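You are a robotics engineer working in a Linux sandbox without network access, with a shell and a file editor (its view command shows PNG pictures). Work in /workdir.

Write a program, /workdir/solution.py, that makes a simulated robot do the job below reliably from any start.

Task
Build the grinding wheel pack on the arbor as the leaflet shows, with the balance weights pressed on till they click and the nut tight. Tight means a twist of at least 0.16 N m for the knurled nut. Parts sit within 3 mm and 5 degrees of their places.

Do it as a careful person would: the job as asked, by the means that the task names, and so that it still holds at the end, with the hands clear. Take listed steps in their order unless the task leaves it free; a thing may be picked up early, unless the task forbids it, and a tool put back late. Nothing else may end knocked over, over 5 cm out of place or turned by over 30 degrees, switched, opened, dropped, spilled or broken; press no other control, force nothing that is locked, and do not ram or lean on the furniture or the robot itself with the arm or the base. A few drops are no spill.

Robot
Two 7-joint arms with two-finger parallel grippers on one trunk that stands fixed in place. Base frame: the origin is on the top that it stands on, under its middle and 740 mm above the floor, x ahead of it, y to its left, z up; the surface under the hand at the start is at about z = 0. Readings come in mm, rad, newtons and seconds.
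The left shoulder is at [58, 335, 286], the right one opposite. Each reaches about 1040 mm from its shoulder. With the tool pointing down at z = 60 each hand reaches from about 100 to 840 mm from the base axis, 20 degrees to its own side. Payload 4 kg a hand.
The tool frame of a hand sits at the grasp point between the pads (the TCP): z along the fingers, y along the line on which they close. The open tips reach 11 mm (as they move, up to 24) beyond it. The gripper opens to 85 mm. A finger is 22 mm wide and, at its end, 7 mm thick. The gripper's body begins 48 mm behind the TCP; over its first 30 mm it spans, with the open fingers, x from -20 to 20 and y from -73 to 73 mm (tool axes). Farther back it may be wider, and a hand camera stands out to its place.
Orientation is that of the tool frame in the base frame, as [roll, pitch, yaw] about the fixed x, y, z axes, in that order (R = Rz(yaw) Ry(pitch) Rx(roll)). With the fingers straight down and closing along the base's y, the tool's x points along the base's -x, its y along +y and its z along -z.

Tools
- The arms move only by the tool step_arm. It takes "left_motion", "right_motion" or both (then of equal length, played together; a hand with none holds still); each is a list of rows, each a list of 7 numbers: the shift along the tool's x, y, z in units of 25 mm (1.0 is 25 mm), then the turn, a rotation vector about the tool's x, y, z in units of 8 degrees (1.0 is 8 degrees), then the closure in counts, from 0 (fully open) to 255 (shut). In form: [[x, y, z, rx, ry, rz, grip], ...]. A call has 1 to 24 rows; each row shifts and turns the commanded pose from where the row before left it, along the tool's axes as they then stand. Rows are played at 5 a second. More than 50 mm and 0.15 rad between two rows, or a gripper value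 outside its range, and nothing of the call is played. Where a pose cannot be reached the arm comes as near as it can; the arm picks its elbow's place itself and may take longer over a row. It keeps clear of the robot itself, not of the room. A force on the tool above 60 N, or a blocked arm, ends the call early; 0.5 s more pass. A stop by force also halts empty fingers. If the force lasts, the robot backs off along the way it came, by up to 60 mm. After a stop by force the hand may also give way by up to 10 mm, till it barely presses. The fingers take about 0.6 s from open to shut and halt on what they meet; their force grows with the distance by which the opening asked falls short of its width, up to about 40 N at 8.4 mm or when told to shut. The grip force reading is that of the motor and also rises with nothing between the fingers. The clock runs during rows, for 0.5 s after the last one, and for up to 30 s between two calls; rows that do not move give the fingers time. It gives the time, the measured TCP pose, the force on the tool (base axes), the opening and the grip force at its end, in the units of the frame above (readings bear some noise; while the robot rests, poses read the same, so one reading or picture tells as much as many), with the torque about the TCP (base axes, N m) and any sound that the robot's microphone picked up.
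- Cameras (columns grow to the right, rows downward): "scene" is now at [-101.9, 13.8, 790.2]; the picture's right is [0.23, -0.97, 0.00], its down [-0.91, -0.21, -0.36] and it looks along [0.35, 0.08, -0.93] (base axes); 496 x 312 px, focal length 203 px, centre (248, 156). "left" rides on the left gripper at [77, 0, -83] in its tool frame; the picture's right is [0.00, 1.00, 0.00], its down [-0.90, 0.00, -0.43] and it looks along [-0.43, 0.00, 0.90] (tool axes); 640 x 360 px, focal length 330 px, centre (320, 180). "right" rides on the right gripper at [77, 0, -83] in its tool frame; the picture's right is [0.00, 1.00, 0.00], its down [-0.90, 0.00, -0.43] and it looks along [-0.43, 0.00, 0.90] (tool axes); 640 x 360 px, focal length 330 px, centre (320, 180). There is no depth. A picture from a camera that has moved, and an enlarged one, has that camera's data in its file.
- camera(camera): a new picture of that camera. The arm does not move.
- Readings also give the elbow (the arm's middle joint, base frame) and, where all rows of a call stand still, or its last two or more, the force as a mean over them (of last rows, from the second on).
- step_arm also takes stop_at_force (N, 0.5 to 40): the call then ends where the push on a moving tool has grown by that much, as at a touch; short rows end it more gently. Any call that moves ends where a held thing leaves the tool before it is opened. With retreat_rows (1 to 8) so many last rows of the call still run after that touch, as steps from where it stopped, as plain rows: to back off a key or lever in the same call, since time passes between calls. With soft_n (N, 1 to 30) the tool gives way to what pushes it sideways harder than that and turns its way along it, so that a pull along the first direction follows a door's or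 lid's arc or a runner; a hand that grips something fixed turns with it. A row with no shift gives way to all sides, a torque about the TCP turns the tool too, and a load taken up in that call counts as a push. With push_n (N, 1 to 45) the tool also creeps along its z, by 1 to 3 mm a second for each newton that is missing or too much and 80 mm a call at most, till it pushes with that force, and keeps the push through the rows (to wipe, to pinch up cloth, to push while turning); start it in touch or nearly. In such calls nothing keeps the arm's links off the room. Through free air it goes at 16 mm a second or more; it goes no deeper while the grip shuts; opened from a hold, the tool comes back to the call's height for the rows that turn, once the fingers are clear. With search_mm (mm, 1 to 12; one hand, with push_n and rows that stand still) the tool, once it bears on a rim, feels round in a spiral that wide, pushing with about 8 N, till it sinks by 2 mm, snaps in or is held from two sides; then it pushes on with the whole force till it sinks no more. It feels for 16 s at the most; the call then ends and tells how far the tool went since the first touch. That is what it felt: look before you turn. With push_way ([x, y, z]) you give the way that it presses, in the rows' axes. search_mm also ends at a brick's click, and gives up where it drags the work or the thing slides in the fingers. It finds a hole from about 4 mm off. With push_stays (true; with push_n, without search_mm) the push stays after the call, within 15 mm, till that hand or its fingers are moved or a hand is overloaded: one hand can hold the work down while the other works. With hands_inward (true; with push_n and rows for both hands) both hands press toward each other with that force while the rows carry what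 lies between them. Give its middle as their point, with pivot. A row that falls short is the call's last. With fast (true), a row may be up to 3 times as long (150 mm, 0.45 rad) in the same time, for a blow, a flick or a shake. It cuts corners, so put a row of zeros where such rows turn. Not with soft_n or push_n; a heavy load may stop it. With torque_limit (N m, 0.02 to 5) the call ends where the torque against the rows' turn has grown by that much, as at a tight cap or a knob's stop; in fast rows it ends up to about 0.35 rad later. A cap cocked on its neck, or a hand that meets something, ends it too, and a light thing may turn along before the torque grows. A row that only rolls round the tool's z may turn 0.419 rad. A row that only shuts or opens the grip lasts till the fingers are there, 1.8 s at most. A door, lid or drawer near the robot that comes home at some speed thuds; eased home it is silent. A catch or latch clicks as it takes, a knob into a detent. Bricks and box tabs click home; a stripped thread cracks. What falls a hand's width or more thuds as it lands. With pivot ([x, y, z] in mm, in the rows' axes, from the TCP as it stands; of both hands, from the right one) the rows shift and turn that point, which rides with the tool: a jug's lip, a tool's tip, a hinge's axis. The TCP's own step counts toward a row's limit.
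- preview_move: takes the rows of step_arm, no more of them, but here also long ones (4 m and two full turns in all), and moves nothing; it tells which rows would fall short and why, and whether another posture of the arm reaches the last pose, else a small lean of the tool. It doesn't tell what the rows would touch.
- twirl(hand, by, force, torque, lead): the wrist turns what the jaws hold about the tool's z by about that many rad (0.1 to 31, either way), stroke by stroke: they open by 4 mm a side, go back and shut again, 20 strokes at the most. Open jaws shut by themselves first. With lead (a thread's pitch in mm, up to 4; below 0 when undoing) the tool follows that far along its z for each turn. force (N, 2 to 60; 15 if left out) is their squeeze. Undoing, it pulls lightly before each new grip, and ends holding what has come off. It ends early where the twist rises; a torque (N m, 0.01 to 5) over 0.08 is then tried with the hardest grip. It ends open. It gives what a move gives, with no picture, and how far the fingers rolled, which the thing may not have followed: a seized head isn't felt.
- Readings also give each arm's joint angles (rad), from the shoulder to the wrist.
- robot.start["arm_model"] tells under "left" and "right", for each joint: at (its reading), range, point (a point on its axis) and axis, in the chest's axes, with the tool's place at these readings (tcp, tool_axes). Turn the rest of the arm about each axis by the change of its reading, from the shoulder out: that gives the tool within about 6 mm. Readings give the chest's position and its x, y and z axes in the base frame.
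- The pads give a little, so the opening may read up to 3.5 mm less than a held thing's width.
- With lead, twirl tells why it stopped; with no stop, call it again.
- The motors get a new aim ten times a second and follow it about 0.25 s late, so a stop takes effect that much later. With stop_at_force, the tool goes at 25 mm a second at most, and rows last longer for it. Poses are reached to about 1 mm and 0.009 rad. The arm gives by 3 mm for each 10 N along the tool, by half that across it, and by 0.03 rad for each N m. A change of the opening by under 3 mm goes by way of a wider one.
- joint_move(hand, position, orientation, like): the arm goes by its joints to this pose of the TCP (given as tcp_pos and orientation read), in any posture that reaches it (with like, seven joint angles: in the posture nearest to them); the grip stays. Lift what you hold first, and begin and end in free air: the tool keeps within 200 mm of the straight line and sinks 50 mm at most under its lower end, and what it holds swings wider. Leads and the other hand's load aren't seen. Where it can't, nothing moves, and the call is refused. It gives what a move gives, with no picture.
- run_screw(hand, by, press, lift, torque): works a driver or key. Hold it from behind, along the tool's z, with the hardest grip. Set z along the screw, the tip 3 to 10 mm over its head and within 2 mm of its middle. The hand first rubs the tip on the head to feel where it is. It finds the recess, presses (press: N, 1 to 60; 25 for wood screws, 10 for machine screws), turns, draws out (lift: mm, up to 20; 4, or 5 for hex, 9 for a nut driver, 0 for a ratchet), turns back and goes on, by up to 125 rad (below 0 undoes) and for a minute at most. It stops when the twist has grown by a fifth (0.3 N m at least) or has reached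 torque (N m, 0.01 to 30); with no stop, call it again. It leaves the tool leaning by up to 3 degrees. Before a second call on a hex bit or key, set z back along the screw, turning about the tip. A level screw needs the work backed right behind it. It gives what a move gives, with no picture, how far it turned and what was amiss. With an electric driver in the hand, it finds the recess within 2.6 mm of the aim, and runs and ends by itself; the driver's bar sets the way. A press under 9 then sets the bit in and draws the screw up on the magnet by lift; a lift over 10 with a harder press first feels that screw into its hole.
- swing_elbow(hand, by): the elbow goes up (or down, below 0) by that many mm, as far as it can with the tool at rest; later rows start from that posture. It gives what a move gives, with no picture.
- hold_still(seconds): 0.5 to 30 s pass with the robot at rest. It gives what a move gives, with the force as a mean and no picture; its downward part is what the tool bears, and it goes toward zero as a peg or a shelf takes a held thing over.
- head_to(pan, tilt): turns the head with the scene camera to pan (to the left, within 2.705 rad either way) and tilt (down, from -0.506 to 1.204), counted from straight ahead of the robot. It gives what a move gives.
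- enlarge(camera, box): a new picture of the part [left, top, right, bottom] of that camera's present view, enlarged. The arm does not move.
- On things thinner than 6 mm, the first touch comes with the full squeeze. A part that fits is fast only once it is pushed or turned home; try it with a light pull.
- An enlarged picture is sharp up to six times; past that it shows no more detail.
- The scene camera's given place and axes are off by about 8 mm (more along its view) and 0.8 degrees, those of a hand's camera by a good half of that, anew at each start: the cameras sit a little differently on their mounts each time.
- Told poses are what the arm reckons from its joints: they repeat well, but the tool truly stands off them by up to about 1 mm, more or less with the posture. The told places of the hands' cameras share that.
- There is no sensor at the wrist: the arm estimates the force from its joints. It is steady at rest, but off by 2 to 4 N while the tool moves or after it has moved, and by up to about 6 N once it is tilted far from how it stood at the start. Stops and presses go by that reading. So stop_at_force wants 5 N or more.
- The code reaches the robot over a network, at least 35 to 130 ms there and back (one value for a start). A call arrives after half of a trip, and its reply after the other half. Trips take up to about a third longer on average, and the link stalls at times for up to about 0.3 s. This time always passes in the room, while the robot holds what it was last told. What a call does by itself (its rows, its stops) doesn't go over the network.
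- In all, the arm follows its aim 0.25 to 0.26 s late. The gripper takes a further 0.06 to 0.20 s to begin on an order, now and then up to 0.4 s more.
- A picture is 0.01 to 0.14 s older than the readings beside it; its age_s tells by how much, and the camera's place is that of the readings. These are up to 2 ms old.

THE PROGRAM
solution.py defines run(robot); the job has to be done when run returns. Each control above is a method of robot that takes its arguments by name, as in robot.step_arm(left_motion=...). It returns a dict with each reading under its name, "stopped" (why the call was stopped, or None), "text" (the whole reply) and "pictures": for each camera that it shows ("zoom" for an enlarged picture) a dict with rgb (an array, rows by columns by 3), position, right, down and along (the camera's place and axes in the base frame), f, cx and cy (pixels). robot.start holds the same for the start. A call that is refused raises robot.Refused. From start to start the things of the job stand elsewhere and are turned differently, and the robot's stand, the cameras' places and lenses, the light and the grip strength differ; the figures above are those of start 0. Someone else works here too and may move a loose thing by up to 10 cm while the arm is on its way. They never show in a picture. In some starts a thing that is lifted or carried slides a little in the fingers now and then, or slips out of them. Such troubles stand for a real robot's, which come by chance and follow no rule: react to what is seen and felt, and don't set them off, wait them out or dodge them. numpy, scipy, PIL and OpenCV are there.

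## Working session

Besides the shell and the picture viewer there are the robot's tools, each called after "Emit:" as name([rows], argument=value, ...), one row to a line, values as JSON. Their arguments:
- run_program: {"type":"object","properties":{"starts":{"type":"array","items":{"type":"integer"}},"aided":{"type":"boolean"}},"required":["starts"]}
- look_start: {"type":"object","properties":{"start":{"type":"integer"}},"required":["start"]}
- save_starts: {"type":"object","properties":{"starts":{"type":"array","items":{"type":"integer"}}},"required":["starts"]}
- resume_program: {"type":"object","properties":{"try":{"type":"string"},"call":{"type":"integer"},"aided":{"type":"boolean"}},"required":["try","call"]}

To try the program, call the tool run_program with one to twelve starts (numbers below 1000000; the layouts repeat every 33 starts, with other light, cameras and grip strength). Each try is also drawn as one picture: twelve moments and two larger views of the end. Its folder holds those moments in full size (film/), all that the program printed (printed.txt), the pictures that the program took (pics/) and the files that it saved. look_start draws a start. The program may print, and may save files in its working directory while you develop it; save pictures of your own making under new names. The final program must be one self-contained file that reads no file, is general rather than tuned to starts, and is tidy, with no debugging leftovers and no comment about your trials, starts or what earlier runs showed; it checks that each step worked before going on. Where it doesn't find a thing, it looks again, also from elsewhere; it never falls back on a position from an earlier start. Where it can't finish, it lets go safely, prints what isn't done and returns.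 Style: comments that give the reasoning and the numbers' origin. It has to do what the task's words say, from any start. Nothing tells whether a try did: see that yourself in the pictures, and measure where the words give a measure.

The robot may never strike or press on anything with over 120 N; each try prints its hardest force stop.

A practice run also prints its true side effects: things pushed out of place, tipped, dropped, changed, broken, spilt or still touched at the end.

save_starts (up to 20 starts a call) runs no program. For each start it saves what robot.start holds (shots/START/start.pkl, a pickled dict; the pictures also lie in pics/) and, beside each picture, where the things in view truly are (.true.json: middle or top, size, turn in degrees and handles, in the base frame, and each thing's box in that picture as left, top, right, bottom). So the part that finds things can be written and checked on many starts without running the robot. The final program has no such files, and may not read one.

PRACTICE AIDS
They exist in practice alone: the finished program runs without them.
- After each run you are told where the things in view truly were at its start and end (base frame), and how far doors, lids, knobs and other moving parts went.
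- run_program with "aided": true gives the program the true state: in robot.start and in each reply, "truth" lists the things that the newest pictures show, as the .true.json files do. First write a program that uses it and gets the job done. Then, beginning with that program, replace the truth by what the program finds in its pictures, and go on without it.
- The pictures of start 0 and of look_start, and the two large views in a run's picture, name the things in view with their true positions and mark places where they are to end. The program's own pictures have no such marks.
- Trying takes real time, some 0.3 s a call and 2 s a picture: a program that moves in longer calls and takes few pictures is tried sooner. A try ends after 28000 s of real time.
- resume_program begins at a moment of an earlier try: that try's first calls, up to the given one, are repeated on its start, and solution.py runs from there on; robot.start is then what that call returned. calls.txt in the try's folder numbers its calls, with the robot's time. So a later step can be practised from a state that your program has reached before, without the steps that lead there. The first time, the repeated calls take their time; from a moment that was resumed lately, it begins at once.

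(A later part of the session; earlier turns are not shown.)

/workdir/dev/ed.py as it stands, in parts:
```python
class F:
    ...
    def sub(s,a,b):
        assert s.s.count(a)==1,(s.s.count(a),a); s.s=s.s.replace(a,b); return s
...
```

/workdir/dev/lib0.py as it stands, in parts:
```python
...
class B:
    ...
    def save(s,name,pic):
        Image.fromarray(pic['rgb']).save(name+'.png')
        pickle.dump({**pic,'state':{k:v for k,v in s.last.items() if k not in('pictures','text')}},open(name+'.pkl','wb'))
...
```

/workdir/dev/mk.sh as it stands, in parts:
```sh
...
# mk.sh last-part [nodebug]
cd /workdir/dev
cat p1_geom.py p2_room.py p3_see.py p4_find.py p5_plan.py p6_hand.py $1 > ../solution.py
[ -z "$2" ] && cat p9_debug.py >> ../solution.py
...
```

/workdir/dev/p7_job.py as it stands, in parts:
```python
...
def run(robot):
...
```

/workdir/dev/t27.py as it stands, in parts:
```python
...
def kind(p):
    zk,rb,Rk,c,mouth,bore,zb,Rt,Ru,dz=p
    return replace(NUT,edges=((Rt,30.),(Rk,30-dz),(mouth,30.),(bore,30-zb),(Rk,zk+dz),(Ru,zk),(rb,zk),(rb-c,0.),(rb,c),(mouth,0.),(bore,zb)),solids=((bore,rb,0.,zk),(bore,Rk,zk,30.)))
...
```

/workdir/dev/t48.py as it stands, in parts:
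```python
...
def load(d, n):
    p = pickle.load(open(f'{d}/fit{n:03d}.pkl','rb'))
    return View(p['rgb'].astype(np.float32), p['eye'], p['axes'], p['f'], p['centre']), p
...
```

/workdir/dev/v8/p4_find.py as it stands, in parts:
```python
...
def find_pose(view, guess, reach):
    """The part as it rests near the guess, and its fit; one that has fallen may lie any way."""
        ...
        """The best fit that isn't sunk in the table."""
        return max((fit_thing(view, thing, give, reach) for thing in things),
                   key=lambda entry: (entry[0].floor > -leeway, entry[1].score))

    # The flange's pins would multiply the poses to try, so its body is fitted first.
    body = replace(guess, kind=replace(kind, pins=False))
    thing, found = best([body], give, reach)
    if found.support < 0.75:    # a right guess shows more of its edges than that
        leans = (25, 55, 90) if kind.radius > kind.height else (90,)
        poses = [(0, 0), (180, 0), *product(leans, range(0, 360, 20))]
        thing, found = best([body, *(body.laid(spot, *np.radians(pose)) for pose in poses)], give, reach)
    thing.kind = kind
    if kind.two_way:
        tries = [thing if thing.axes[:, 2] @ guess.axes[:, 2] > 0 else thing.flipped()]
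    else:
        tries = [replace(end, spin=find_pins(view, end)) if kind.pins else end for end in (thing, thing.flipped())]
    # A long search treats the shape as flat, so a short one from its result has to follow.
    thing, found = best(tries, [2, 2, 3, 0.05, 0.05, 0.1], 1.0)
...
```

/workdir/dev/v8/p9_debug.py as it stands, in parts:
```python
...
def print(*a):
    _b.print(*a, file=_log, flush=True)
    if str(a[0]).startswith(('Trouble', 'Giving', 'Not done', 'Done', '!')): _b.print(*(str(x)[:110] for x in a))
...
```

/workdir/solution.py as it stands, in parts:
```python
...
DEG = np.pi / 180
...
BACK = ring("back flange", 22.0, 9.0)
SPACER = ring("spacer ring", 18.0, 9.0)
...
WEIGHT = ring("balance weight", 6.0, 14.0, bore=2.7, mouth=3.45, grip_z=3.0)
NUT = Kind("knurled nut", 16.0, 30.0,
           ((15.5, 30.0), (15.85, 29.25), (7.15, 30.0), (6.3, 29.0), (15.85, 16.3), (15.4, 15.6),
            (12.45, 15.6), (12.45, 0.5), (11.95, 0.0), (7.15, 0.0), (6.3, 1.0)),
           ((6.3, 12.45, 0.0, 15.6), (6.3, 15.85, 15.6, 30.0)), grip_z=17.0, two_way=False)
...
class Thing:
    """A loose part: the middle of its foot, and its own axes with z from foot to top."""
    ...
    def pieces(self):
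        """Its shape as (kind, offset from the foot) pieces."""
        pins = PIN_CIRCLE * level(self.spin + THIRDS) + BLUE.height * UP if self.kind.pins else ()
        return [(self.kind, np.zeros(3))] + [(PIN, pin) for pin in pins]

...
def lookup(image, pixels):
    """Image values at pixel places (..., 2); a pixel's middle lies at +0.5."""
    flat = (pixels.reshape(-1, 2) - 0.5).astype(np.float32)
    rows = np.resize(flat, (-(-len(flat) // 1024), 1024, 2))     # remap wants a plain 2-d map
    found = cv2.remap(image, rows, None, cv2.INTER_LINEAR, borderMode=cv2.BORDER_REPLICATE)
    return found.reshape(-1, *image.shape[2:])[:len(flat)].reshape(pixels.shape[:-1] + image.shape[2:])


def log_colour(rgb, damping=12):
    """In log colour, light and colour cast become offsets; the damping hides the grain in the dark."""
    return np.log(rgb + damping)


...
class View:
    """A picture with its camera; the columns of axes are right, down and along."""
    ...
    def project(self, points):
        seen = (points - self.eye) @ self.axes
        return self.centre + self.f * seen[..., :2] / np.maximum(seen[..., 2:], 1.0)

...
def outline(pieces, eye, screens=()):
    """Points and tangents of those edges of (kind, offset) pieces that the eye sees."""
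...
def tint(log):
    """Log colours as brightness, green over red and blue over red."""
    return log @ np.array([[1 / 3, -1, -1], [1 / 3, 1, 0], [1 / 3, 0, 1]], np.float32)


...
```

```bash
cd /workdir; cat dev/mont.py; grep -n "Kind(" -A3 dev/p1_geom.py | head -80; sed -n '/^class Thing/,$p' dev/p1_geom.py
```

```text
import sys
from PIL import Image
out,cols,scale=sys.argv[1],int(sys.argv[2]),float(sys.argv[3]); fs=sys.argv[4:]
ims=[Image.open(f).convert('RGB') for f in fs]
w=int(max(i.width for i in ims)*scale); h=int(max(i.height for i in ims)*scale)
im=Image.new('RGB',(w*cols,h*((len(ims)+cols-1)//cols)))
for n,i in enumerate(ims): im.paste(i.resize((int(i.width*scale),int(i.height*scale)),Image.LANCZOS),((n%cols)*w,(n//cols)*h))
im.save('/workdir/pics/'+out+'.png')
63:    return Kind(name, radius, height, tuple(face + [(r, height - z) for r, z in face]),
64-                ((bore, radius, 0.0, height),), **more)
65-
66-
--
74:NUT = Kind("knurled nut", 16.0, 30.0,
75-           ((15.5, 30.0), (15.85, 29.25), (7.15, 30.0), (6.3, 29.0), (15.85, 16.3), (15.4, 15.6),
76-            (12.45, 15.6), (12.45, 0.5), (11.95, 0.0), (7.15, 0.0), (6.3, 1.0)),
77-           ((6.3, 12.45, 0.0, 15.6), (6.3, 15.85, 15.6, 30.0)), grip_z=17.0, two_way=False)
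--
84:ARBOR = Kind("arbor", 26.0, TIP_Z,
85-             ((5.0, TIP_Z), (8.0, 115.7), (13.7, COLLAR_Z), (14.0, 32.0), (26.0, 25.0), (26.0, 12.0)),
86-             ((0.0, 26.0, 12.0, 26.0), (0.0, 14.0, 28.0, COLLAR_Z),
87-              (0.0, 8.0, COLLAR_Z, 115.7), (0.0, 5.6, 115.7, TIP_Z - 1.0)))
88:SCREW = Kind("plate screw", 4.3, 2.0, ((4.3, 1.0),), ((0.0, 4.3, 0.0, 1.5),))
89-SCREWS = np.array([(x, y, PLATE[2]) for x in (-34, 34) for y in (-44, 44)])
90:PIN = Kind("pin", 2.5, 8.0, ((1.7, 8.0), (2.5, 7.2)), ((0.0, 2.5, 0.0, 8.0),))
91-PIN_CIRCLE = 23.0                       # the three pins stand 120 degrees apart on this radius
92-LEAFLET = (420.0, 193.0, 265.0)         # width, depth and height of the tent-shaped card
93-SURE, UNSURE = 2.0, 12.0                # how far a place may be off after a close look, and from the head
class Thing:
    """A loose part: the middle of its foot, and its own axes with z from foot to top."""
    kind: Kind
    at: np.ndarray
    doubt: float = UNSURE               # how far its place may be off
    spin: float = 0.0                   # the balance flange only: heading of a pin in its own axes
    axes: np.ndarray = field(default_factory=partial(np.eye, 3))
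    marked: bool = False                # its ends look alike, but which is which is known and matters

    either_way = property(lambda self: self.kind.two_way and not self.marked)
    hull = property(lambda self: self.at + rims(self.pieces()) @ self.axes.T)
    middle = property(lambda self: self.at + self.axes[:, 2] * self.kind.height / 2)
    reach = property(lambda self: np.linalg.norm((self.hull - self.middle)[:, :2], axis=1).max())
    floor = property(lambda self: self.hull[:, 2].min())
    top = property(lambda self: self.hull[:, 2].max())
    lean = property(lambda self: np.arccos(self.axes[2, 2].clip(-1, 1)))

    def laid(self, spot, lean=0.0, heading=0.0):
        """The part with its middle over the spot and its lowest point at the spot's height."""
        thing = replace(self, at=np.zeros(3), axes=about(2, heading) @ about(1, lean))
        thing.at = spot - (*thing.middle[:2], thing.floor)
        return thing

    def flipped(self):
        return replace(self, at=2 * self.middle - self.at, axes=self.axes @ about(1, np.pi))

    def apart(self, other):
        return np.linalg.norm((self.middle - other.middle)[:2])

    def overlaps(self, other, margin):
        return self.apart(other) < self.kind.radius + other.kind.radius + margin

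    def pieces(self):
        """Its shape as (kind, offset from the foot) pieces."""
        pins = PIN_CIRCLE * level(self.spin + THIRDS) + BLUE.height * UP if self.kind.pins else ()
        return [(self.kind, np.zeros(3))] + [(PIN, pin) for pin in pins]

    def spin_in(self, axes):
        """The heading of its pin in other axes."""
        return heading_of(self.axes @ level(self.spin) @ axes)


@dataclass
class World:
    arbor: np.ndarray = None            # foot of the arbor's axis
    doubt: float = 30.0                 # how far that may be off
    front: float = 0.0                  # heading of the plate's lettered long side
    leaflet: tuple = None               # x, y and the heading from its face to its back
    loose: list = field(default_factory=list)
    built: list = field(default_factory=list)   # discs on the arbor, from the bottom up
    pin_angle: float = None             # heading of pin 0, once the balance flange is on
    weights: int = 0                    # how many pins bear their weight
    nut_z: float = None                 # height of the nut's foot, once it is on the thread
    tight: bool = False

    @property
    def stack_top(self):
        return COLLAR_Z + sum(kind.height for kind in self.built)

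    def leaflet_distance(self, points):
        """The card's face leans back by 30 degrees; all behind it counts as card."""
        x, y, heading = self.leaflet
        width, depth, height = LEAFLET
        behind, beside, z = np.moveaxis((points - (x, y, 0)) @ about(2, heading), -1, 0)
        face = z * np.sin(30 * DEG) - (behind + depth / 2) * np.cos(30 * DEG)
        return np.hypot((abs(beside) - width / 2).clip(0), np.maximum(face, z - height).clip(0))

    def hulls(self):
        """Point sets that enclose all that is known to stand on the table."""
        width, depth, height = LEAFLET
        tent = [(x * depth / 2, y * width / 2, height * (x == 0)) for x in (-1, 0, 1) for y in (-1, 1)]
        plate = np.array(list(product((-0.5, 0.5), (-0.5, 0.5), (0, 1)))) * PLATE
        return [(*self.leaflet[:2], 0) + tent @ about(2, self.leaflet[2]).T,
                self.arbor + plate @ about(2, self.front).T, self.arbor + rims(self.pack()[:1] + self.pack()[5:]),
                *(thing.hull for thing in self.loose)]

    def missing(self, kind):
        """How many parts of a kind are neither on the arbor nor known to lie about."""
        wanted = STACK[len(self.built):] + (WEIGHT,) * (3 - self.weights) + (NUT,) * (self.nut_z is None)
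        return wanted.count(kind) - sum(thing.kind is kind for thing in self.loose)

    def pin(self, number):
        """The foot of a pin, from the arbor's foot."""
        return PIN_CIRCLE * level(self.pin_angle + THIRDS[number]) + self.stack_top * UP

    def pack(self):
        """The arbor and what is on it, as (kind, offset from the arbor's foot) pieces."""
        feet = COLLAR_Z + np.cumsum([0] + [kind.height for kind in self.built])
        pieces = [(ARBOR, np.zeros(3))] + [(SCREW, about(2, self.front) @ screw) for screw in SCREWS]
        pieces += [(kind, z * UP) for kind, z in zip(self.built, feet)]
        if BLUE in self.built:
            pieces += [(WEIGHT if n < self.weights else PIN, self.pin(n)) for n in range(3)]
        return pieces if self.nut_z is None else pieces + [(NUT, self.nut_z * UP)]


# ---------------------------------------------------------------------------------------
# Geometry
# ---------------------------------------------------------------------------------------

def unit(v):
    return v / np.linalg.norm(v, axis=-1, keepdims=True)


def wrap(angle, period=2 * np.pi):
    return (angle + period / 2) % period - period / 2


def level(heading):
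    """The level unit vector(s) of that heading."""
    return np.stack([np.cos(heading), np.sin(heading), np.zeros_like(heading)], -1)


def heading_of(vector):
    return np.arctan2(vector[1], vector[0])


def rims(pieces):
    """Points on the rims of (kind, offset) pieces."""
    circle = level(HEADINGS)
    return np.vstack([offset + outer * circle + z * UP
                      for kind, offset in pieces for _, outer, *ends in kind.solids for z in ends])


def turn(vector):
    return Rotation.from_rotvec(vector).as_matrix()


def about(axis, angle):
    """Turn matrices about the y (1) or z (2) axis, for an array of angles."""
    i, j = (axis + 1) % 3, (axis + 2) % 3
    m = np.zeros(np.shape(angle) + (3, 3))
    m[..., axis, axis] = 1
    m[..., i, i] = m[..., j, j] = np.cos(angle)
    m[..., j, i] = np.sin(angle)
    m[..., i, j] = -np.sin(angle)
    return m


def tool_axes(heading, tilt):
    """Fingers down but leaning by tilt toward heading, closing level, the camera on top."""
    return about(2, heading) @ about(1, -np.asarray(tilt)) @ np.diag([1.0, -1.0, -1.0])


def tip_reach(gap):
    """How far the fingertips stand beyond the TCP.

    The pads ride on 57 mm links, which gives the data sheet's 11 mm open and 24 mm shut.
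    """
    return np.sqrt(57.15 ** 2 - (gap / 2 - 5.8) ** 2) - 33.5


def split_zyz(m):
    """Both sets of z-y-z angles of the turn matrices m, stacked on a new first axis."""
    first = np.arctan2(m[..., 1, 2], m[..., 0, 2])
    second = np.arccos(np.clip(m[..., 2, 2], -1, 1))
    third = np.arctan2(m[..., 2, 1], -m[..., 2, 0])
    return wrap(np.stack([np.stack([first, second, third], -1),
                          np.stack([first + np.pi, -second, third + np.pi], -1)]))


class Arm:
    """The arm as shoulder, elbow and wrist; leaving out its side offsets costs some 7 mm."""

    def __init__(self, model, chest):
        # Undo the present joint angles: the arm then points straight up, and its lengths can be read off.
        rot, shift, axes, points = np.eye(3), np.array(chest, float), [], []
        for axis, point, angle in zip(model["axis"], model["point"], model["at"]):
            axes.append(rot @ axis)
            points.append(rot @ point + shift)
            back = turn(-angle * unit(np.array(axis)))
            shift = shift + rot @ (point - back @ point)
            rot = rot @ back
        self.sign = np.sign([axis[2 - i % 2] for i, axis in enumerate(axes)])
        self.shoulder = np.array([*points[0][:2], points[1][2]])
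        self.upper = points[3][2] - points[1][2]
        self.fore = points[5][2] - points[3][2]
        self.hand = (rot @ model["tcp"] + shift)[2] - points[5][2]
        self.mount = np.round(rot @ np.array(model["tool_axes"]).T)
        self.low, self.high = np.array(model["range"]).T

    def frames(self, joints):
        """The frame behind each joint, for an array of postures."""
        angles, rot, frames = np.asarray(joints) * self.sign, np.eye(3), []
        for i in range(7):
            rot = rot @ about(2 - i % 2, angles[..., i])
            frames.append(rot)
        return frames

    def forward(self, joints):
        """Elbow, wrist, TCP and tool axes, for an array of postures."""
        frames = self.frames(joints)
        elbow = self.shoulder + self.upper * frames[1][..., 2]
        wrist = elbow + self.fore * frames[3][..., 2]
        return elbow, wrist, wrist + self.hand * frames[6][..., 2], frames[6] @ self.mount

    def span(self, tcp, axes):
        """Distance from shoulder to wrist for these tool poses."""
        return np.linalg.norm(tcp - self.hand * axes[..., 2] - self.shoulder, axis=-1)

    def inverse(self, tcp, axes, swivel):
        """The four postures (first axis) for tool poses with the elbow swivelled from up."""
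        reach = tcp - self.hand * axes[..., 2] - self.shoulder
        span = np.linalg.norm(reach, axis=-1, keepdims=True)
        way = reach / span
        span = np.clip(span, abs(self.upper - self.fore) + 1, self.upper + self.fore - 0.1)
        top = unit(UP - way * way[..., 2:])
        out = (np.cos(swivel)[..., None] * top + np.sin(swivel)[..., None] * np.cross(way, top))
        along = (span ** 2 + self.upper ** 2 - self.fore ** 2) / (2 * span)
        elbow = way * along + out * np.sqrt(self.upper ** 2 - along ** 2)
        upper, fore = unit(elbow), unit(way * span - elbow)
        hinge = unit(np.cross(upper, fore))
        bend = np.arccos(np.clip((upper * fore).sum(-1), -1, 1))
        frame = np.stack([np.cross(hinge, upper), hinge, upper], -1)
        first = split_zyz(frame)
        last = split_zyz(np.swapaxes(frame @ about(1, bend), -1, -2) @ axes @ self.mount.T)
        return np.stack([np.concatenate([a, bend[..., None], b], -1)
                         for a in first for b in last]) * self.sign

    def slack(self, joints):
        """The least room that a roll or pitch joint has left; span() covers the elbow."""
        return np.delete(np.minimum(joints - self.low, self.high - joints), 3, -1).min(-1)
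```

```bash
cd /workdir/runs/045_start226; python3 ../../dev/mont.py nutlie 4 0.5 fit222.jpg fit223.jpg fit233.jpg fit245.jpg fit261.jpg fit263.jpg fit264.jpg fit265.jpg fit267.jpg fit268.jpg fit269.jpg fit270.jpg fit273.jpg fit294.jpg fit312.jpg fit339.jpg; python3 -c "
from PIL import Image; print(Image.open('/workdir/pics/nutlie.png').size)"
```

```text
(1280, 720)
```

View /workdir/pics/nutlie.png

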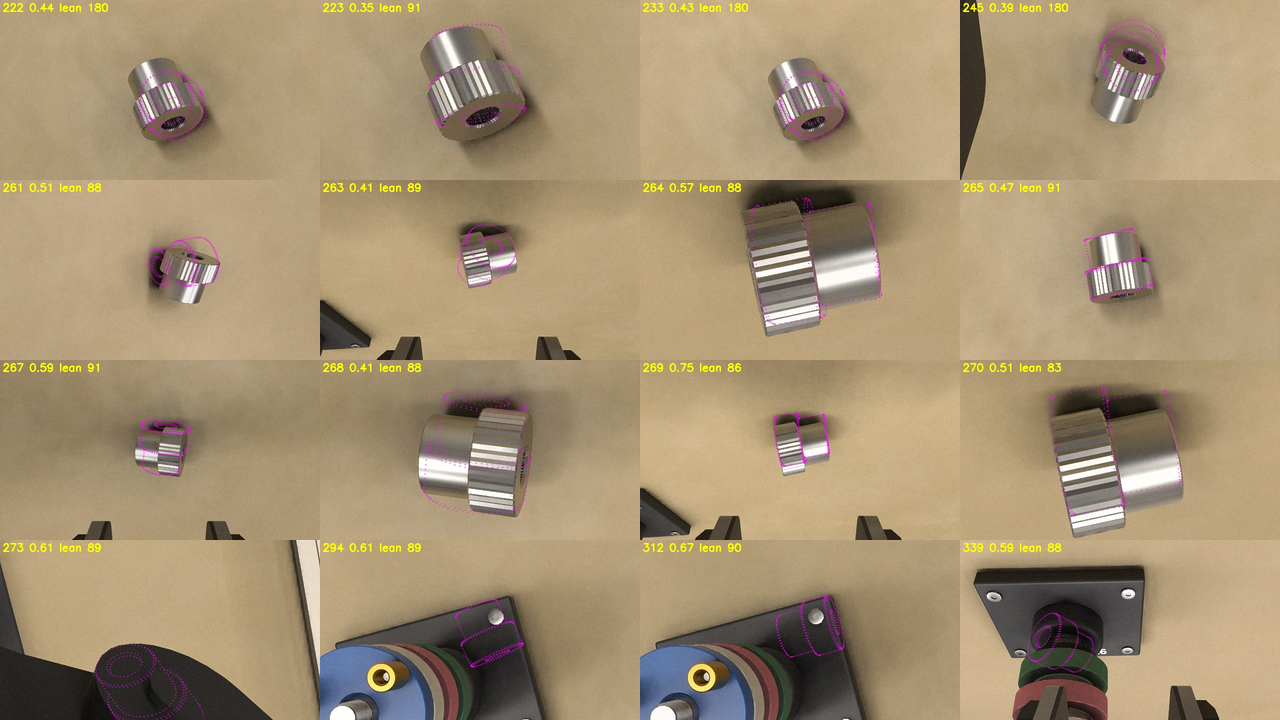

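```bash
cd /workdir; awk '/dropped balance/{f=1} f' runs/045_start227/log.txt | grep -v '^  #' | head -70 | cut -c1-330; sed -n 1,100p dev/p1_geom.py
```

```text
! dropped balance weight at [611.  23. 120.] share 0.17
Trouble: the balance weight slipped out of the fingers.
   pose071 sup 0.92 n 44 balance weight mid [541.66 -25.91   7.  ] floor 0.0 lean 0 head 0 spin 0 from [545.35 -23.99   7.  ] reach 10
   pose072 sup 0.92 n 44 balance weight mid [541.66 -25.93   7.  ] floor 0.0 lean 0 head 0 spin 0 from [541.66 -25.91   7.  ] reach 4
   scan left [479.43 -19.95  -0.  ] [('knurled n', 436, -109, 12), ('balance w', 555, -193, 12), ('balance w', 550, 74, 9), ('balance w', 542, -26, 3)]
   plan left balance weight mid [ 555.44 -193.28    7.  ] floor 0.0 lean 0 head 0 spin 0 tilt 25 cost 6.5 phi 315 rest None gap 12.0 14.0 
   pose073 sup 0.97 n 33 balance weight mid [ 554.83 -192.78    7.  ] floor 0.0 lean 0 head 0 spin 0 from [ 555.44 -193.28    7.  ] reach 18
   pose074 sup 0.93 n 33 balance weight mid [ 554.82 -192.75    7.  ] floor 0.0 lean 0 head 0 spin 0 from [ 554.83 -192.78    7.  ] reach 4
   plan left balance weight mid [ 554.82 -192.75    7.  ] floor 0.0 lean 0 head 0 spin 0 tilt 25 cost 0.8 phi 315 rest None gap 12.0 14.0 ready
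   fit075 sup 0.96 at [ 555.23 -192.5     6.81] moved [ 0.42  0.25 -0.19] turned [-0.07  0.02  0.  ]
   fit076 sup 0.96 at [ 554.96 -193.34   69.69] moved [-0.67 -0.54 -0.72] turned [-0.18  0.1   0.  ]
! dropped balance weight at [ 523. -178.  118.] share 0.15
Trouble: the balance weight slipped out of the fingers.
   pose077 sup 0.53 n 45 balance weight mid [ 436.72 -108.53   37.  ] floor 30.0 lean 0 head 0 spin 0 from [ 435.95 -108.58   37.  ] reach 16
   wrong colour
   pose078 sup 0.74 n 47 balance weight mid [541.42 -26.31   7.  ] floor -0.0 lean 0 head 0 spin -0 from [514.68 -47.09  19.  ] reach 27
   pose079 sup 0.90 n 47 balance weight mid [541.18 -25.9    7.  ] floor 0.0 lean 0 head 0 spin -0 from [541.42 -26.31   7.  ] reach 4
   pose080 sup 0.42 n 41 balance weight mid [433.42 -60.72  18.53] floor 12.0 lean 86 head -82 spin 0 from [444.28 -47.21  19.  ] reach 27
   pose081 sup 0.35 n 31 balance weight mid [498.71 -27.08 124.3 ] floor 118.0 lean 88 head -37 spin 180 from [479.43 -19.95 125.  ] reach 27
   scan left [479.43 -19.95  -0.  ] [('knurled n', 436, -109, 12), ('balance w', 550, 74, 9), ('balance w', 542, -26, 3)]
   plan left balance weight mid [549.68  74.43   7.  ] floor 0.0 lean 0 head 0 spin 0 tilt 25 cost 6.9 phi 255 rest None gap 12.0 14.0 
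   pose082 sup 1.00 n 33 balance weight mid [550.44  74.75   7.  ] floor 0.0 lean 0 head 0 spin 0 from [549.68  74.43   7.  ] reach 18
   pose083 sup 0.91 n 33 balance weight mid [550.52  74.71   7.  ] floor 0.0 lean 0 head 0 spin 0 from [550.44  74.75   7.  ] reach 4
   plan left balance weight mid [550.52  74.71   7.  ] floor 0.0 lean 0 head 0 spin 0 tilt 25 cost 1.9 phi 255 rest None gap 12.0 14.0 ready
   fit084 sup 1.00 at [550.99  74.53   6.88] moved [ 0.48 -0.18 -0.12] turned [-0.03  0.05  0.  ]
   fit085 sup 0.92 at [550.45  74.13  69.5 ] moved [-0.84  0.05 -0.6 ] turned [-0.22  0.16  0.  ]
   fit086 sup 0.86 at [468.31 -16.2  145.07] moved [-0.14 -0.1  -0.68] turned [-0.24 -0.04 -0.  ]
   fit087 sup 0.86 at [479.89 -19.84  -0.93] moved [ 0.46  0.11 -0.93] turned [-0.07 -0.15 -0.01]
   fit088 sup 1.00 at [479.51 -19.71  -1.61] moved [-0.08 -0.02 -0.68] turned [ 0.   -0.    0.04] pins
   fit089 sup 0.88 at [499.78  -8.26 139.14] moved [-0.08  0.01 -0.61] turned [ 0.11 -0.23  0.  ]
   fit090 sup 0.74 at [479.46 -19.99  -0.91] moved [-0.43 -0.15 -0.91] turned [-0.08 -0.16 -0.28]
   fit091 sup 0.87 at [478.89 -19.84  -1.73] moved [-0.23 -0.02 -0.82] turned [-0.   -0.   -0.56] pins
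Next: press on a balance weight.
   no plan [('knurled nut mid [ 435.95 -108.58   15.  ] floor 0.0 lean 0 head 0 spin 0', 12.0), ('balance weight mid [541.66 -25.93   7.  ] floor 0.0 lean 0 head 0 spin 0', 3.0)]
   pose092 sup 0.90 n 33 balance weight mid [541.95 -25.36   7.  ] floor 0.0 lean 0 head 0 spin 0 from [541.66 -25.93   7.  ] reach 18
   pose093 sup 0.90 n 32 balance weight mid [541.89 -25.41   7.  ] floor 0.0 lean 0 head 0 spin 0 from [541.95 -25.36   7.  ] reach 4
   no plan [('knurled nut mid [ 435.95 -108.58   15.  ] floor 0.0 lean 0 head 0 spin 0', 12.0), ('balance weight mid [541.89 -25.41   7.  ] floor 0.0 lean 0 head 0 spin 0', 2.0)]
Trouble: no hand can get at the balance weight.
   no plan [('knurled nut mid [ 435.95 -108.58   15.  ] floor 0.0 lean 0 head 0 spin 0', 12.0), ('balance weight mid [541.89 -25.41   7.  ] floor 0.0 lean 0 head 0 spin 0', 3.0)]
   pose094 sup 0.90 n 33 balance weight mid [542.02 -25.42   7.  ] floor 0.0 lean 0 head 0 spin 0 from [541.89 -25.41   7.  ] reach 18
   pose095 sup 0.89 n 32 balance weight mid [541.99 -25.47   7.  ] floor 0.0 lean 0 head 0 spin 0 from [542.02 -25.42   7.  ] reach 4
   no plan [('knurled nut mid [ 435.95 -108.58   15.  ] floor 0.0 lean 0 head 0 spin 0', 12.0), ('balance weight mid [541.99 -25.47   7.  ] floor 0.0 lean 0 head 0 spin 0', 2.0)]
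Trouble: no hand can get at the balance weight.
   no plan [('knurled nut mid [ 435.95 -108.58   15.  ] floor 0.0 lean 0 head 0 spin 0', 12.0), ('balance weight mid [541.99 -25.47   7.  ] floor 0.0 lean 0 head 0 spin 0', 3.0)]
   pose096 sup 0.89 n 32 balance weight mid [542.01 -25.49   7.  ] floor 0.0 lean 0 head 0 spin 0 from [541.99 -25.47   7.  ] reach 18
   pose097 sup 0.90 n 32 balance weight mid [542.02 -25.45   7.  ] floor 0.0 lean 0 head 0 spin 0 from [542.01 -25.49   7.  ] reach 4
   no plan [('knurled nut mid [ 435.95 -108.58   15.  ] floor 0.0 lean 0 head 0 spin 0', 12.0), ('balance weight mid [542.02 -25.45   7.  ] floor 0.0 lean 0 head 0 spin 0', 2.0)]
Trouble: no hand can get at the balance weight.
   no plan [('knurled nut mid [ 435.95 -108.58   15.  ] floor 0.0 lean 0 head 0 spin 0', 12.0), ('balance weight mid [542.02 -25.45   7.  ] floor 0.0 lean 0 head 0 spin 0', 3.0)]
   pose098 sup 0.90 n 33 balance weight mid [541.97 -25.41   7.  ] floor 0.0 lean 0 head 0 spin 0 from [542.02 -25.45   7.  ] reach 18
   pose099 sup 0.89 n 32 balance weight mid [541.93 -25.45   7.  ] floor 0.0 lean 0 head 0 spin 0 from [541.97 -25.41   7.  ] reach 4
   no plan [('knurled nut mid [ 435.95 -108.58   15.  ] floor 0.0 lean 0 head 0 spin 0', 12.0), ('balance weight mid [541.93 -25.45   7.  ] floor 0.0 lean 0 head 0 spin 0', 2.0)]
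Trouble: no hand can get at the balance weight.
   no plan [('knurled nut mid [ 435.95 -108.58   15.  ] floor 0.0 lean 0 head 0 spin 0', 12.0), ('balance weight mid [541.93 -25.45   7.  ] floor 0.0 lean 0 head 0 spin 0', 3.0)]
   pose100 sup 0.88 n 33 balance weight mid [541.94 -25.5    7.  ] floor 0.0 lean 0 head 0 spin 0 from [541.93 -25.45   7.  ] reach 18
   pose101 sup 0.88 n 32 balance weight mid [541.94 -25.54   7.  ] floor 0.0 lean 0 head 0 spin 0 from [541.94 -25.5    7.  ] reach 4
   no plan [('knurled nut mid [ 435.95 -108.58   15.  ] floor 0.0 lean 0 head 0 spin 0', 12.0), ('balance weight mid [541.94 -25.54   7.  ] floor 0.0 lean 0 head 0 spin 0', 2.0)]
Trouble: no hand can get at the balance weight.
   no plan [('knurled nut mid [ 435.95 -108.58   15.  ] floor 0.0 lean 0 head 0 spin 0', 12.0), ('balance weight mid [541.94 -25.54   7.  ] floor 0.0 lean 0 head 0 spin 0', 3.0)]
   pose102 sup 0.92 n 32 balance weight mid [541.92 -25.4    7.  ] floor 0.0 lean 0 head 0 spin 0 from [541.94 -25.54   7.  ] reach 18
   pose103 sup 0.89 n 32 balance weight mid [541.94 -25.43   7.  ] floor 0.0 lean 0 head 0 spin 0 from [541.92 -25.4    7.  ] reach 4
   no plan [('knurled nut mid [ 435.95 -108.58   15.  ] floor 0.0 lean 0 head 0 spin 0', 12.0), ('balance weight mid [541.94 -25.43   7.  ] floor 0.0 lean 0 head 0 spin 0', 2.0)]
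Trouble: no hand can get at the balance weight.
   no plan [('knurled nut mid [ 435.95 -108.58   15.  ] floor 0.0 lean 0 head 0 spin 0', 12.0), ('balance weight mid [541.94 -25.43   7.  ] floor 0.0 lean 0 head 0 spin 0', 3.0)]
   pose104 sup 0.88 n 32 balance weight mid [541.94 -25.52   7.  ] floor -0.0 lean 0 head 0 spin 0 from [541.94 -25.43   7.  ] reach 18
   pose105 sup 0.89 n 32 balance weight mid [541.98 -25.5    7.  ] floor -0.0 lean 0 head 0 spin 0 from [541.94 -25.52   7.  ] reach 4
   no plan [('knurled nut mid [ 435.95 -108.58   15.  ] floor 0.0 lean 0 head 0 spin 0', 12.0), ('balance weight mid [541.98 -25.5    7.  ] floor -0.0 lean 0 head 0 spin 0', 2.0)]
Trouble: no hand can get at the balance weight.
   no plan [('knurled nut mid [ 435.95 -108.58   15.  ] floor 0.0 lean 0 head 0 spin 0', 12.0), ('balance weight mid [541.98 -25.5    7.  ] floor -0.0 lean 0 head 0 spin 0', 3.0)]
   pose106 sup 0.90 n 32 balance weight mid [541.93 -25.49   7.  ] floor -0.0 lean 0 head 0 spin 0 from [541.98 -25.5    7.  ] reach 18
"""Builds the grinding wheel pack on the arbor as its leaflet shows.

Both arms are parked and the head camera maps the table.  Each part is then fetched by
the arm and grasp that a clearance model likes best, measured in the fingers, lined up
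with its place in the same picture, lowered by touch and checked.  A step that fails
raises Trouble; the hands then back off, the map is renewed and the step is taken again.

Lengths are in mm, angles in rad, forces in N; places are in the base frame unless
a name says "tool".
"""
from collections import Counter
from contextlib import suppress
from dataclasses import dataclass, field, replace
from functools import partial
from itertools import chain, islice, product

import cv2
import numpy as np
from scipy import ndimage
from scipy.spatial import cKDTree
from scipy.spatial.transform import Rotation

UP = np.array([0.0, 0.0, 1.0])
DEG = np.pi / 180
HEADINGS = np.arange(24) * 15 * DEG
THIRDS = np.arange(3) * 120 * DEG
STILL = 1e-6    # the give of a freedom that a fit is not to use
SIDES = ("left", "right")


class Trouble(Exception):
    """A step went wrong in a way that another attempt may mend."""


class GiveUp(Exception):
    """The job can't be taken any further."""


# ---------------------------------------------------------------------------------------
# The things of the job.  Sizes are measured in enlarged hand camera pictures.
# ---------------------------------------------------------------------------------------

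@dataclass(frozen=True)
class Kind:
    """A turned shape; z counts from its foot."""
    name: str
    radius: float
    height: float
    edges: tuple        # (radius, z) of the circles that show as edges
    solids: tuple       # (inner radius, outer radius, z from, z to), to tell what hides what
    grip_z: float = 1.5     # the fingertips end this far above the foot
    support: float = 0.35   # the least share of its edges that a fit has to find
    two_way: bool = True    # both ends look alike
    pins: bool = False

    def __repr__(self):
        return self.name


def ring(name, radius, height, bore=8.25, mouth=9.05, label=(), **more):
    """A ring whose bore widens to the mouth and whose rims are chamfered by 0.45 mm."""
    face = [(radius - 0.45, 0.0), (radius, 0.55), (mouth, 0.0), (bore, 0.8)] + [(r, 0.0) for r in label]
    return Kind(name, radius, height, tuple(face + [(r, height - z) for r, z in face]),
                ((bore, radius, 0.0, height),), **more)


BACK = ring("back flange", 22.0, 9.0)
SPACER = ring("spacer ring", 18.0, 9.0)
GREEN = ring("green wheel", 29.15, 13.0, mouth=9.35, label=[20.15])
PINK = replace(GREEN, name="pink wheel")
CREAM = replace(GREEN, name="cream wheel", support=0.25)    # bright light washes out its label and chamfers
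BLUE = ring("balance flange", 29.05, 10.0, two_way=False, pins=True)
WEIGHT = ring("balance weight", 6.0, 14.0, bore=2.7, mouth=3.45, grip_z=3.0)
NUT = Kind("knurled nut", 16.0, 30.0,
           ((15.5, 30.0), (15.85, 29.25), (7.15, 30.0), (6.3, 29.0), (15.85, 16.3), (15.4, 15.6),
            (12.45, 15.6), (12.45, 0.5), (11.95, 0.0), (7.15, 0.0), (6.3, 1.0)),
           ((6.3, 12.45, 0.0, 15.6), (6.3, 15.85, 15.6, 30.0)), grip_z=17.0, two_way=False)

# Steps 2 to 8 of the leaflet, from the bottom up; step 9 is the weights, step 10 the nut.
STACK = (BACK, GREEN, SPACER, PINK, SPACER, CREAM, BLUE)

PLATE = (90.0, 110.0, 12.0)             # the arbor's base; x points to its lettered long side
COLLAR_Z, TIP_Z = 42.0, 132.0           # the shoulder that bears the pack, and the thread's end
ARBOR = Kind("arbor", 26.0, TIP_Z,
             ((5.0, TIP_Z), (8.0, 115.7), (13.7, COLLAR_Z), (14.0, 32.0), (26.0, 25.0), (26.0, 12.0)),
             ((0.0, 26.0, 12.0, 26.0), (0.0, 14.0, 28.0, COLLAR_Z),
              (0.0, 8.0, COLLAR_Z, 115.7), (0.0, 5.6, 115.7, TIP_Z - 1.0)))
SCREW = Kind("plate screw", 4.3, 2.0, ((4.3, 1.0),), ((0.0, 4.3, 0.0, 1.5),))
SCREWS = np.array([(x, y, PLATE[2]) for x in (-34, 34) for y in (-44, 44)])
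PIN = Kind("pin", 2.5, 8.0, ((1.7, 8.0), (2.5, 7.2)), ((0.0, 2.5, 0.0, 8.0),))
PIN_CIRCLE = 23.0                       # the three pins stand 120 degrees apart on this radius
LEAFLET = (420.0, 193.0, 265.0)         # width, depth and height of the tent-shaped card
SURE, UNSURE = 2.0, 12.0                # how far a place may be off after a close look, and from the head


@dataclass(eq=False)
class Thing:
    """A loose part: the middle of its foot, and its own axes with z from foot to top."""
    kind: Kind
    at: np.ndarray
```

View /workdir/runs/045_start227/film.png

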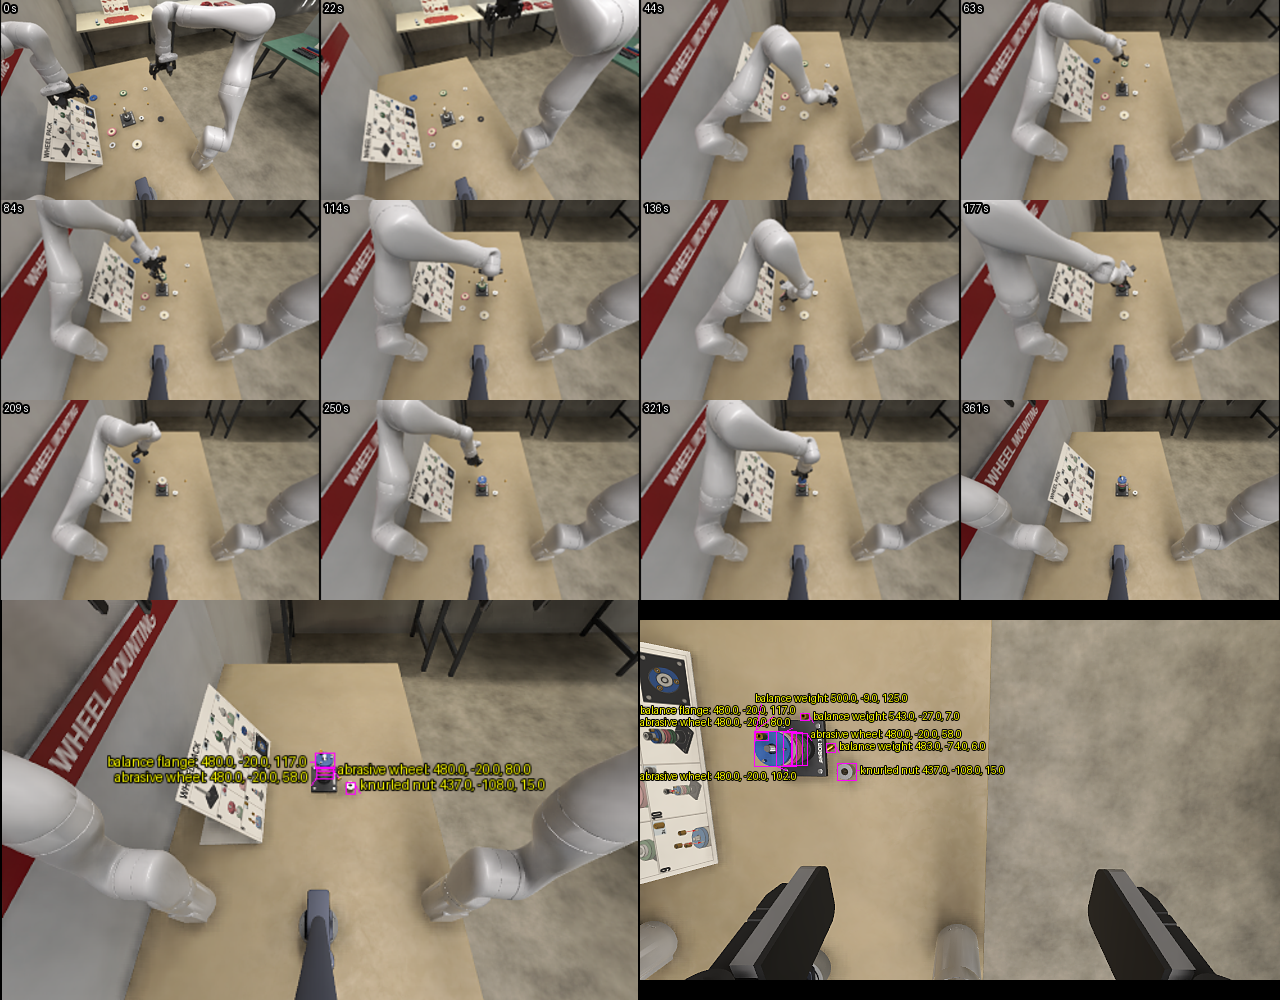

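```bash
cd /workdir; dev/mk.sh p7_job.py nodebug; cp solution.py dev/sol_now.py
cat > dev/bright.py <<'E'
import glob, pickle, sys, re, numpy as np, cv2
sys.path.insert(0,'/workdir/dev')
from sol_now import *
K={k.name:k for k in (BACK,SPACER,NUT)}
rows=[]
for c in sorted(glob.glob('/workdir/runs/0[34]*/col*.pkl')):
    try: d=pickle.load(open(c.replace('/col','/fit'),'rb'))
    except Exception: continue
    if d.get('kind') not in K: continue
    table,at,axes,ok=pickle.load(open(c,'rb'))
    v=View(d['rgb'].astype(np.float32),d['eye'],d['axes'],d['f'],d['centre'])
    t=Thing(K[d['kind']],at,axes=axes)
    middle=v.project(t.middle); border=cv2.convexHull(v.project(t.hull).astype(np.float32))[:,0]
    rings=middle+(border-middle)*np.linspace(0.35,0.95,9)[:,None,None]
    col=tint(lookup(log_colour(v.rgb),rings)-table)
    b=col[...,0].ravel()
    hue=np.mean((abs(col[...,1]-0.08)<0.17)&(col[...,2]>-0.15)&(col[...,2]<0.8))
    rows.append((d['kind'],c,np.percentile(b,30),np.median(b),np.percentile(b,70),hue,t.lean/DEG))
pickle.dump(rows,open('/workdir/dev/bright.pkl','wb'))
for k in K:
    r=[x for x in rows if x[0]==k]; a=np.array([x[2:] for x in r])
    print(k,len(r)); print(np.percentile(a,[0,1,3,10,25,50,90,100],axis=0).round(2).T[:4])
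E
python3 dev/bright.py
```

```text
back flange 268
[[-1.25 -1.2  -1.17 -1.08 -0.98 -0.75 -0.53 -0.32]
 [-1.23 -1.13 -1.12 -1.02 -0.9  -0.68 -0.49 -0.27]
 [-1.21 -1.1  -1.06 -0.95 -0.81 -0.62 -0.44 -0.23]
 [ 0.98  0.99  0.99  1.    1.    1.    1.    1.  ]]
spacer ring 458
[[-0.62 -0.43 -0.33 -0.09  0.21  0.3   0.45  0.61]
 [-0.22 -0.19  0.1   0.24  0.33  0.41  0.55  0.73]
 [-0.13 -0.04  0.18  0.29  0.37  0.44  0.57  0.76]
 [ 0.96  0.99  1.    1.    1.    1.    1.    1.  ]]
knurled nut 419
[[-1.75 -1.67 -1.32 -0.7  -0.59 -0.5  -0.27  0.75]
 [-1.57 -1.43 -1.18 -0.57 -0.43 -0.25  0.45  0.76]
 [-1.38 -1.24 -1.   -0.52 -0.33 -0.07  0.5   0.76]
 [ 0.25  0.49  0.77  0.98  1.    1.    1.    1.  ]]
```

```bash
cd /workdir; python3 - <<'E'
import pickle,subprocess
r=[x for x in pickle.load(open('dev/bright.pkl','rb')) if x[0]=='knurled nut']
r.sort(key=lambda x:x[4])
sel=r[10:60:2]
for x in sel: print(x[1][-22:], *[round(float(y),2) for y in x[2:]])
subprocess.run(['python3','dev/mont.py','dark','5','0.4']+[x[1].replace('/col','/fit').replace('.pkl','.jpg') for x in sel])
E
```

```text
45_start226/col325.pkl -1.66 -1.47 -1.07 0.71 86.02
45_start226/col295.pkl -1.32 -1.16 -1.04 1.0 90.07
45_start226/col312.pkl -1.15 -1.06 -0.94 1.0 89.89
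45_start226/col326.pkl -1.48 -0.95 -0.84 0.55 90.95
45_start226/col258.pkl -0.92 -0.86 -0.79 1.0 91.71
45_start226/col257.pkl -0.92 -0.86 -0.78 1.0 89.89
45_start226/col229.pkl -0.84 -0.78 -0.69 1.0 90.09
45_start228/col185.pkl -0.8 -0.73 -0.64 0.9 88.19
40_start200/col091.pkl -0.69 -0.66 -0.62 1.0 89.16
45_start226/col330.pkl -0.68 -0.64 -0.59 1.0 87.98
45_start226/col227.pkl -0.65 -0.61 -0.57 1.0 90.22
45_start226/col324.pkl -0.63 -0.58 -0.54 0.98 82.36
45_start226/col333.pkl -0.63 -0.57 -0.54 0.98 95.51
45_start226/col329.pkl -0.63 -0.58 -0.53 0.99 91.04
45_start226/col256.pkl -0.59 -0.55 -0.52 1.0 89.33
45_start226/col337.pkl -0.6 -0.55 -0.52 0.99 95.74
37_start129/col105.pkl -0.62 -0.56 -0.51 1.0 180.0
45_start226/col285.pkl -1.16 -1.01 -0.51 1.0 91.52
45_start226/col284.pkl -1.15 -1.0 -0.51 1.0 94.36
41_start202/col089.pkl -0.67 -0.56 -0.51 1.0 0.0
45_start226/col239.pkl -0.56 -0.53 -0.5 1.0 89.83
45_start225/col161.pkl -0.71 -0.6 -0.48 1.0 180.0
45_start226/col205.pkl -0.63 -0.56 -0.47 1.0 90.79
45_start226/col214.pkl -0.61 -0.55 -0.46 1.0 90.88
45_start224/col157.pkl -0.54 -0.48 -0.44 1.0 90.15
```

View /workdir/pics/dark.png

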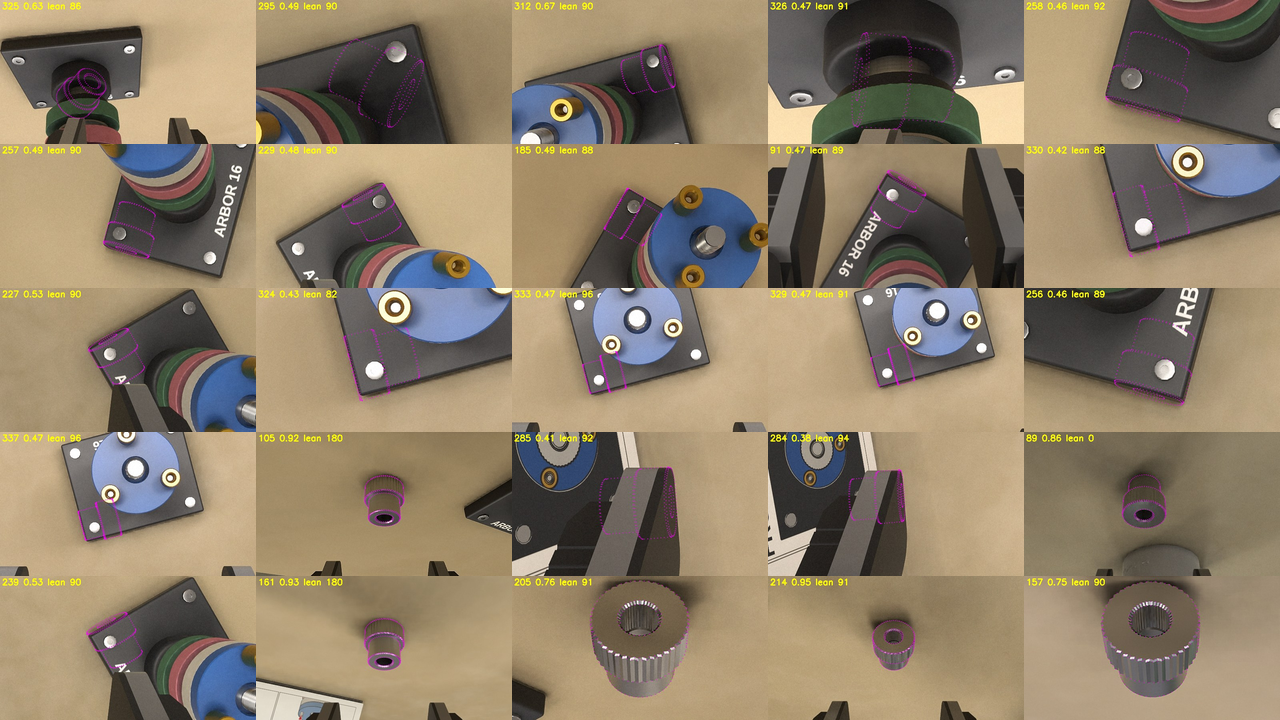

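```bash
cd /workdir/dev; cp -r v8 v8_old 2>/dev/null; mkdir -p v9; cp p*.py v9/
PYTHONPATH=. python3 - <<'E'
from ed import F
with F('p4_find.py') as f:
    f.sub("""        leans = (25, 55, 90) if kind.radius > kind.height else (90,)
""","""        # A disc may lean on a neighbour; the nut may lie on its knurl alone, or on its shank's end too.
        leans = {WEIGHT: (90,), NUT: (78, 90)}.get(kind, (25, 55, 90))
""")
E
cd /workdir; dev/mk.sh p7_job.py nodebug; cp solution.py dev/sol_now.py
cat > dev/nutsup.py <<'E'
import glob, pickle, sys, re, numpy as np, cv2, os
from multiprocessing import Pool
sys.path.insert(0,'/workdir/dev')
from sol_now import *
from PIL import Image
cv2.setNumThreads(1)
def one(c):
    d=pickle.load(open(c,'rb'))
    if d.get('kind')!='knurled nut': return None
    v=View(d['rgb'].astype(np.float32),d['eye'],d['axes'],d['f'],d['centre'])
    g=Thing(NUT,d['at'],axes=d['rot'])
    t,f=find_pose(v,g,d['reach'])
    im=d['rgb'].copy()
    for u,w in v.project(t.at+outline(t.pieces(),(v.eye-t.at)@t.axes)[0]@t.axes.T)-.5:
        if abs(u)<1e4 and abs(w)<1e4: cv2.circle(im,(int(u*16),int(w*16)),10,(255,0,255),-1,cv2.LINE_AA,4)
    name=c.split('/')[-2][:3]+'_'+c.split('/')[-2][9:]+'_'+c[-7:-4]
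    cv2.putText(im,f"{name} {f.support:.2f} L{t.lean/DEG:.0f}",(5,30),0,1,(255,255,0),2)
    Image.fromarray(im).save('/tmp/nut/'+name+'.jpg')
    return name,f.support,t.lean/DEG,t.middle,t.floor,d['reach'],f.length
os.makedirs('/tmp/nut',exist_ok=True)
fs=sorted(sum([glob.glob(p) for p in sys.argv[2:]],[]))
with Pool(2) as p: r=[x for x in p.map(one,fs,4) if x]
pickle.dump(r,open(sys.argv[1],'wb'))
E
time OMP_NUM_THREADS=1 OPENBLAS_NUM_THREADS=1 python3 dev/nutsup.py /tmp/a.pkl 'runs/045_start226/fit22[23].pkl' 'runs/045_start226/fit23[34].pkl' 'runs/045_start226/fit24[56].pkl' 'runs/045_start226/fit26[1-9].pkl' 'runs/045_start226/fit270.pkl'
python3 - <<'E'
import pickle,subprocess
r=pickle.load(open('/tmp/a.pkl','rb'))
for x in r: print(x[0],round(x[1],2),round(x[2]),x[3].round(1),round(x[4],1),x[5])
subprocess.run(['python3','/workdir/dev/mont.py','nutlie','4','0.5']+['/tmp/nut/'+x[0]+'.jpg' for x in r])
E
```

```text
045_226_222 0.91 78 [ 374.5 -121.    15.4] 0.0 20.0
045_226_223 0.7 78 [ 374.6 -120.7   15.4] -0.0 4.0
045_226_233 0.94 78 [ 374.5 -120.9   15.4] 0.0 20.0
045_226_234 0.69 78 [ 374.6 -120.6   15.4] -0.0 4.0
045_226_245 0.92 79 [ 371.1 -120.4   15.4] -0.0 20.0
045_226_246 0.38 91 [ 381.5 -119.3   16. ] 0.0 4.0
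045_226_261 0.91 78 [ 373.  -113.6   15.4] 0.0 20.0
045_226_262 0.5 90 [ 379.5 -108.9   15.8] -0.0 4.0
045_226_263 0.41 89 [ 377.2 -110.5    9.9] -5.9 34.0
045_226_264 0.32 78 [ 380.5 -106.5    9.5] -5.9 4.0
045_226_265 0.9 78 [ 374.6 -120.8   15.4] -0.0 20.0
045_226_266 0.52 78 [ 374.5 -121.2   15.4] 0.0 4.0
045_226_267 0.91 78 [ 373.2 -121.    15.4] 0.0 34.0
045_226_268 0.72 78 [ 373.2 -121.1   15.4] 0.0 4.0
045_226_269 0.93 78 [ 373.2 -118.7   15.4] 0.0 34.0
045_226_270 0.59 78 [ 372.8 -125.6   15.4] -0.0 4.0
real	0m15.138s
user	0m26.132s
sys	0m1.684s
```

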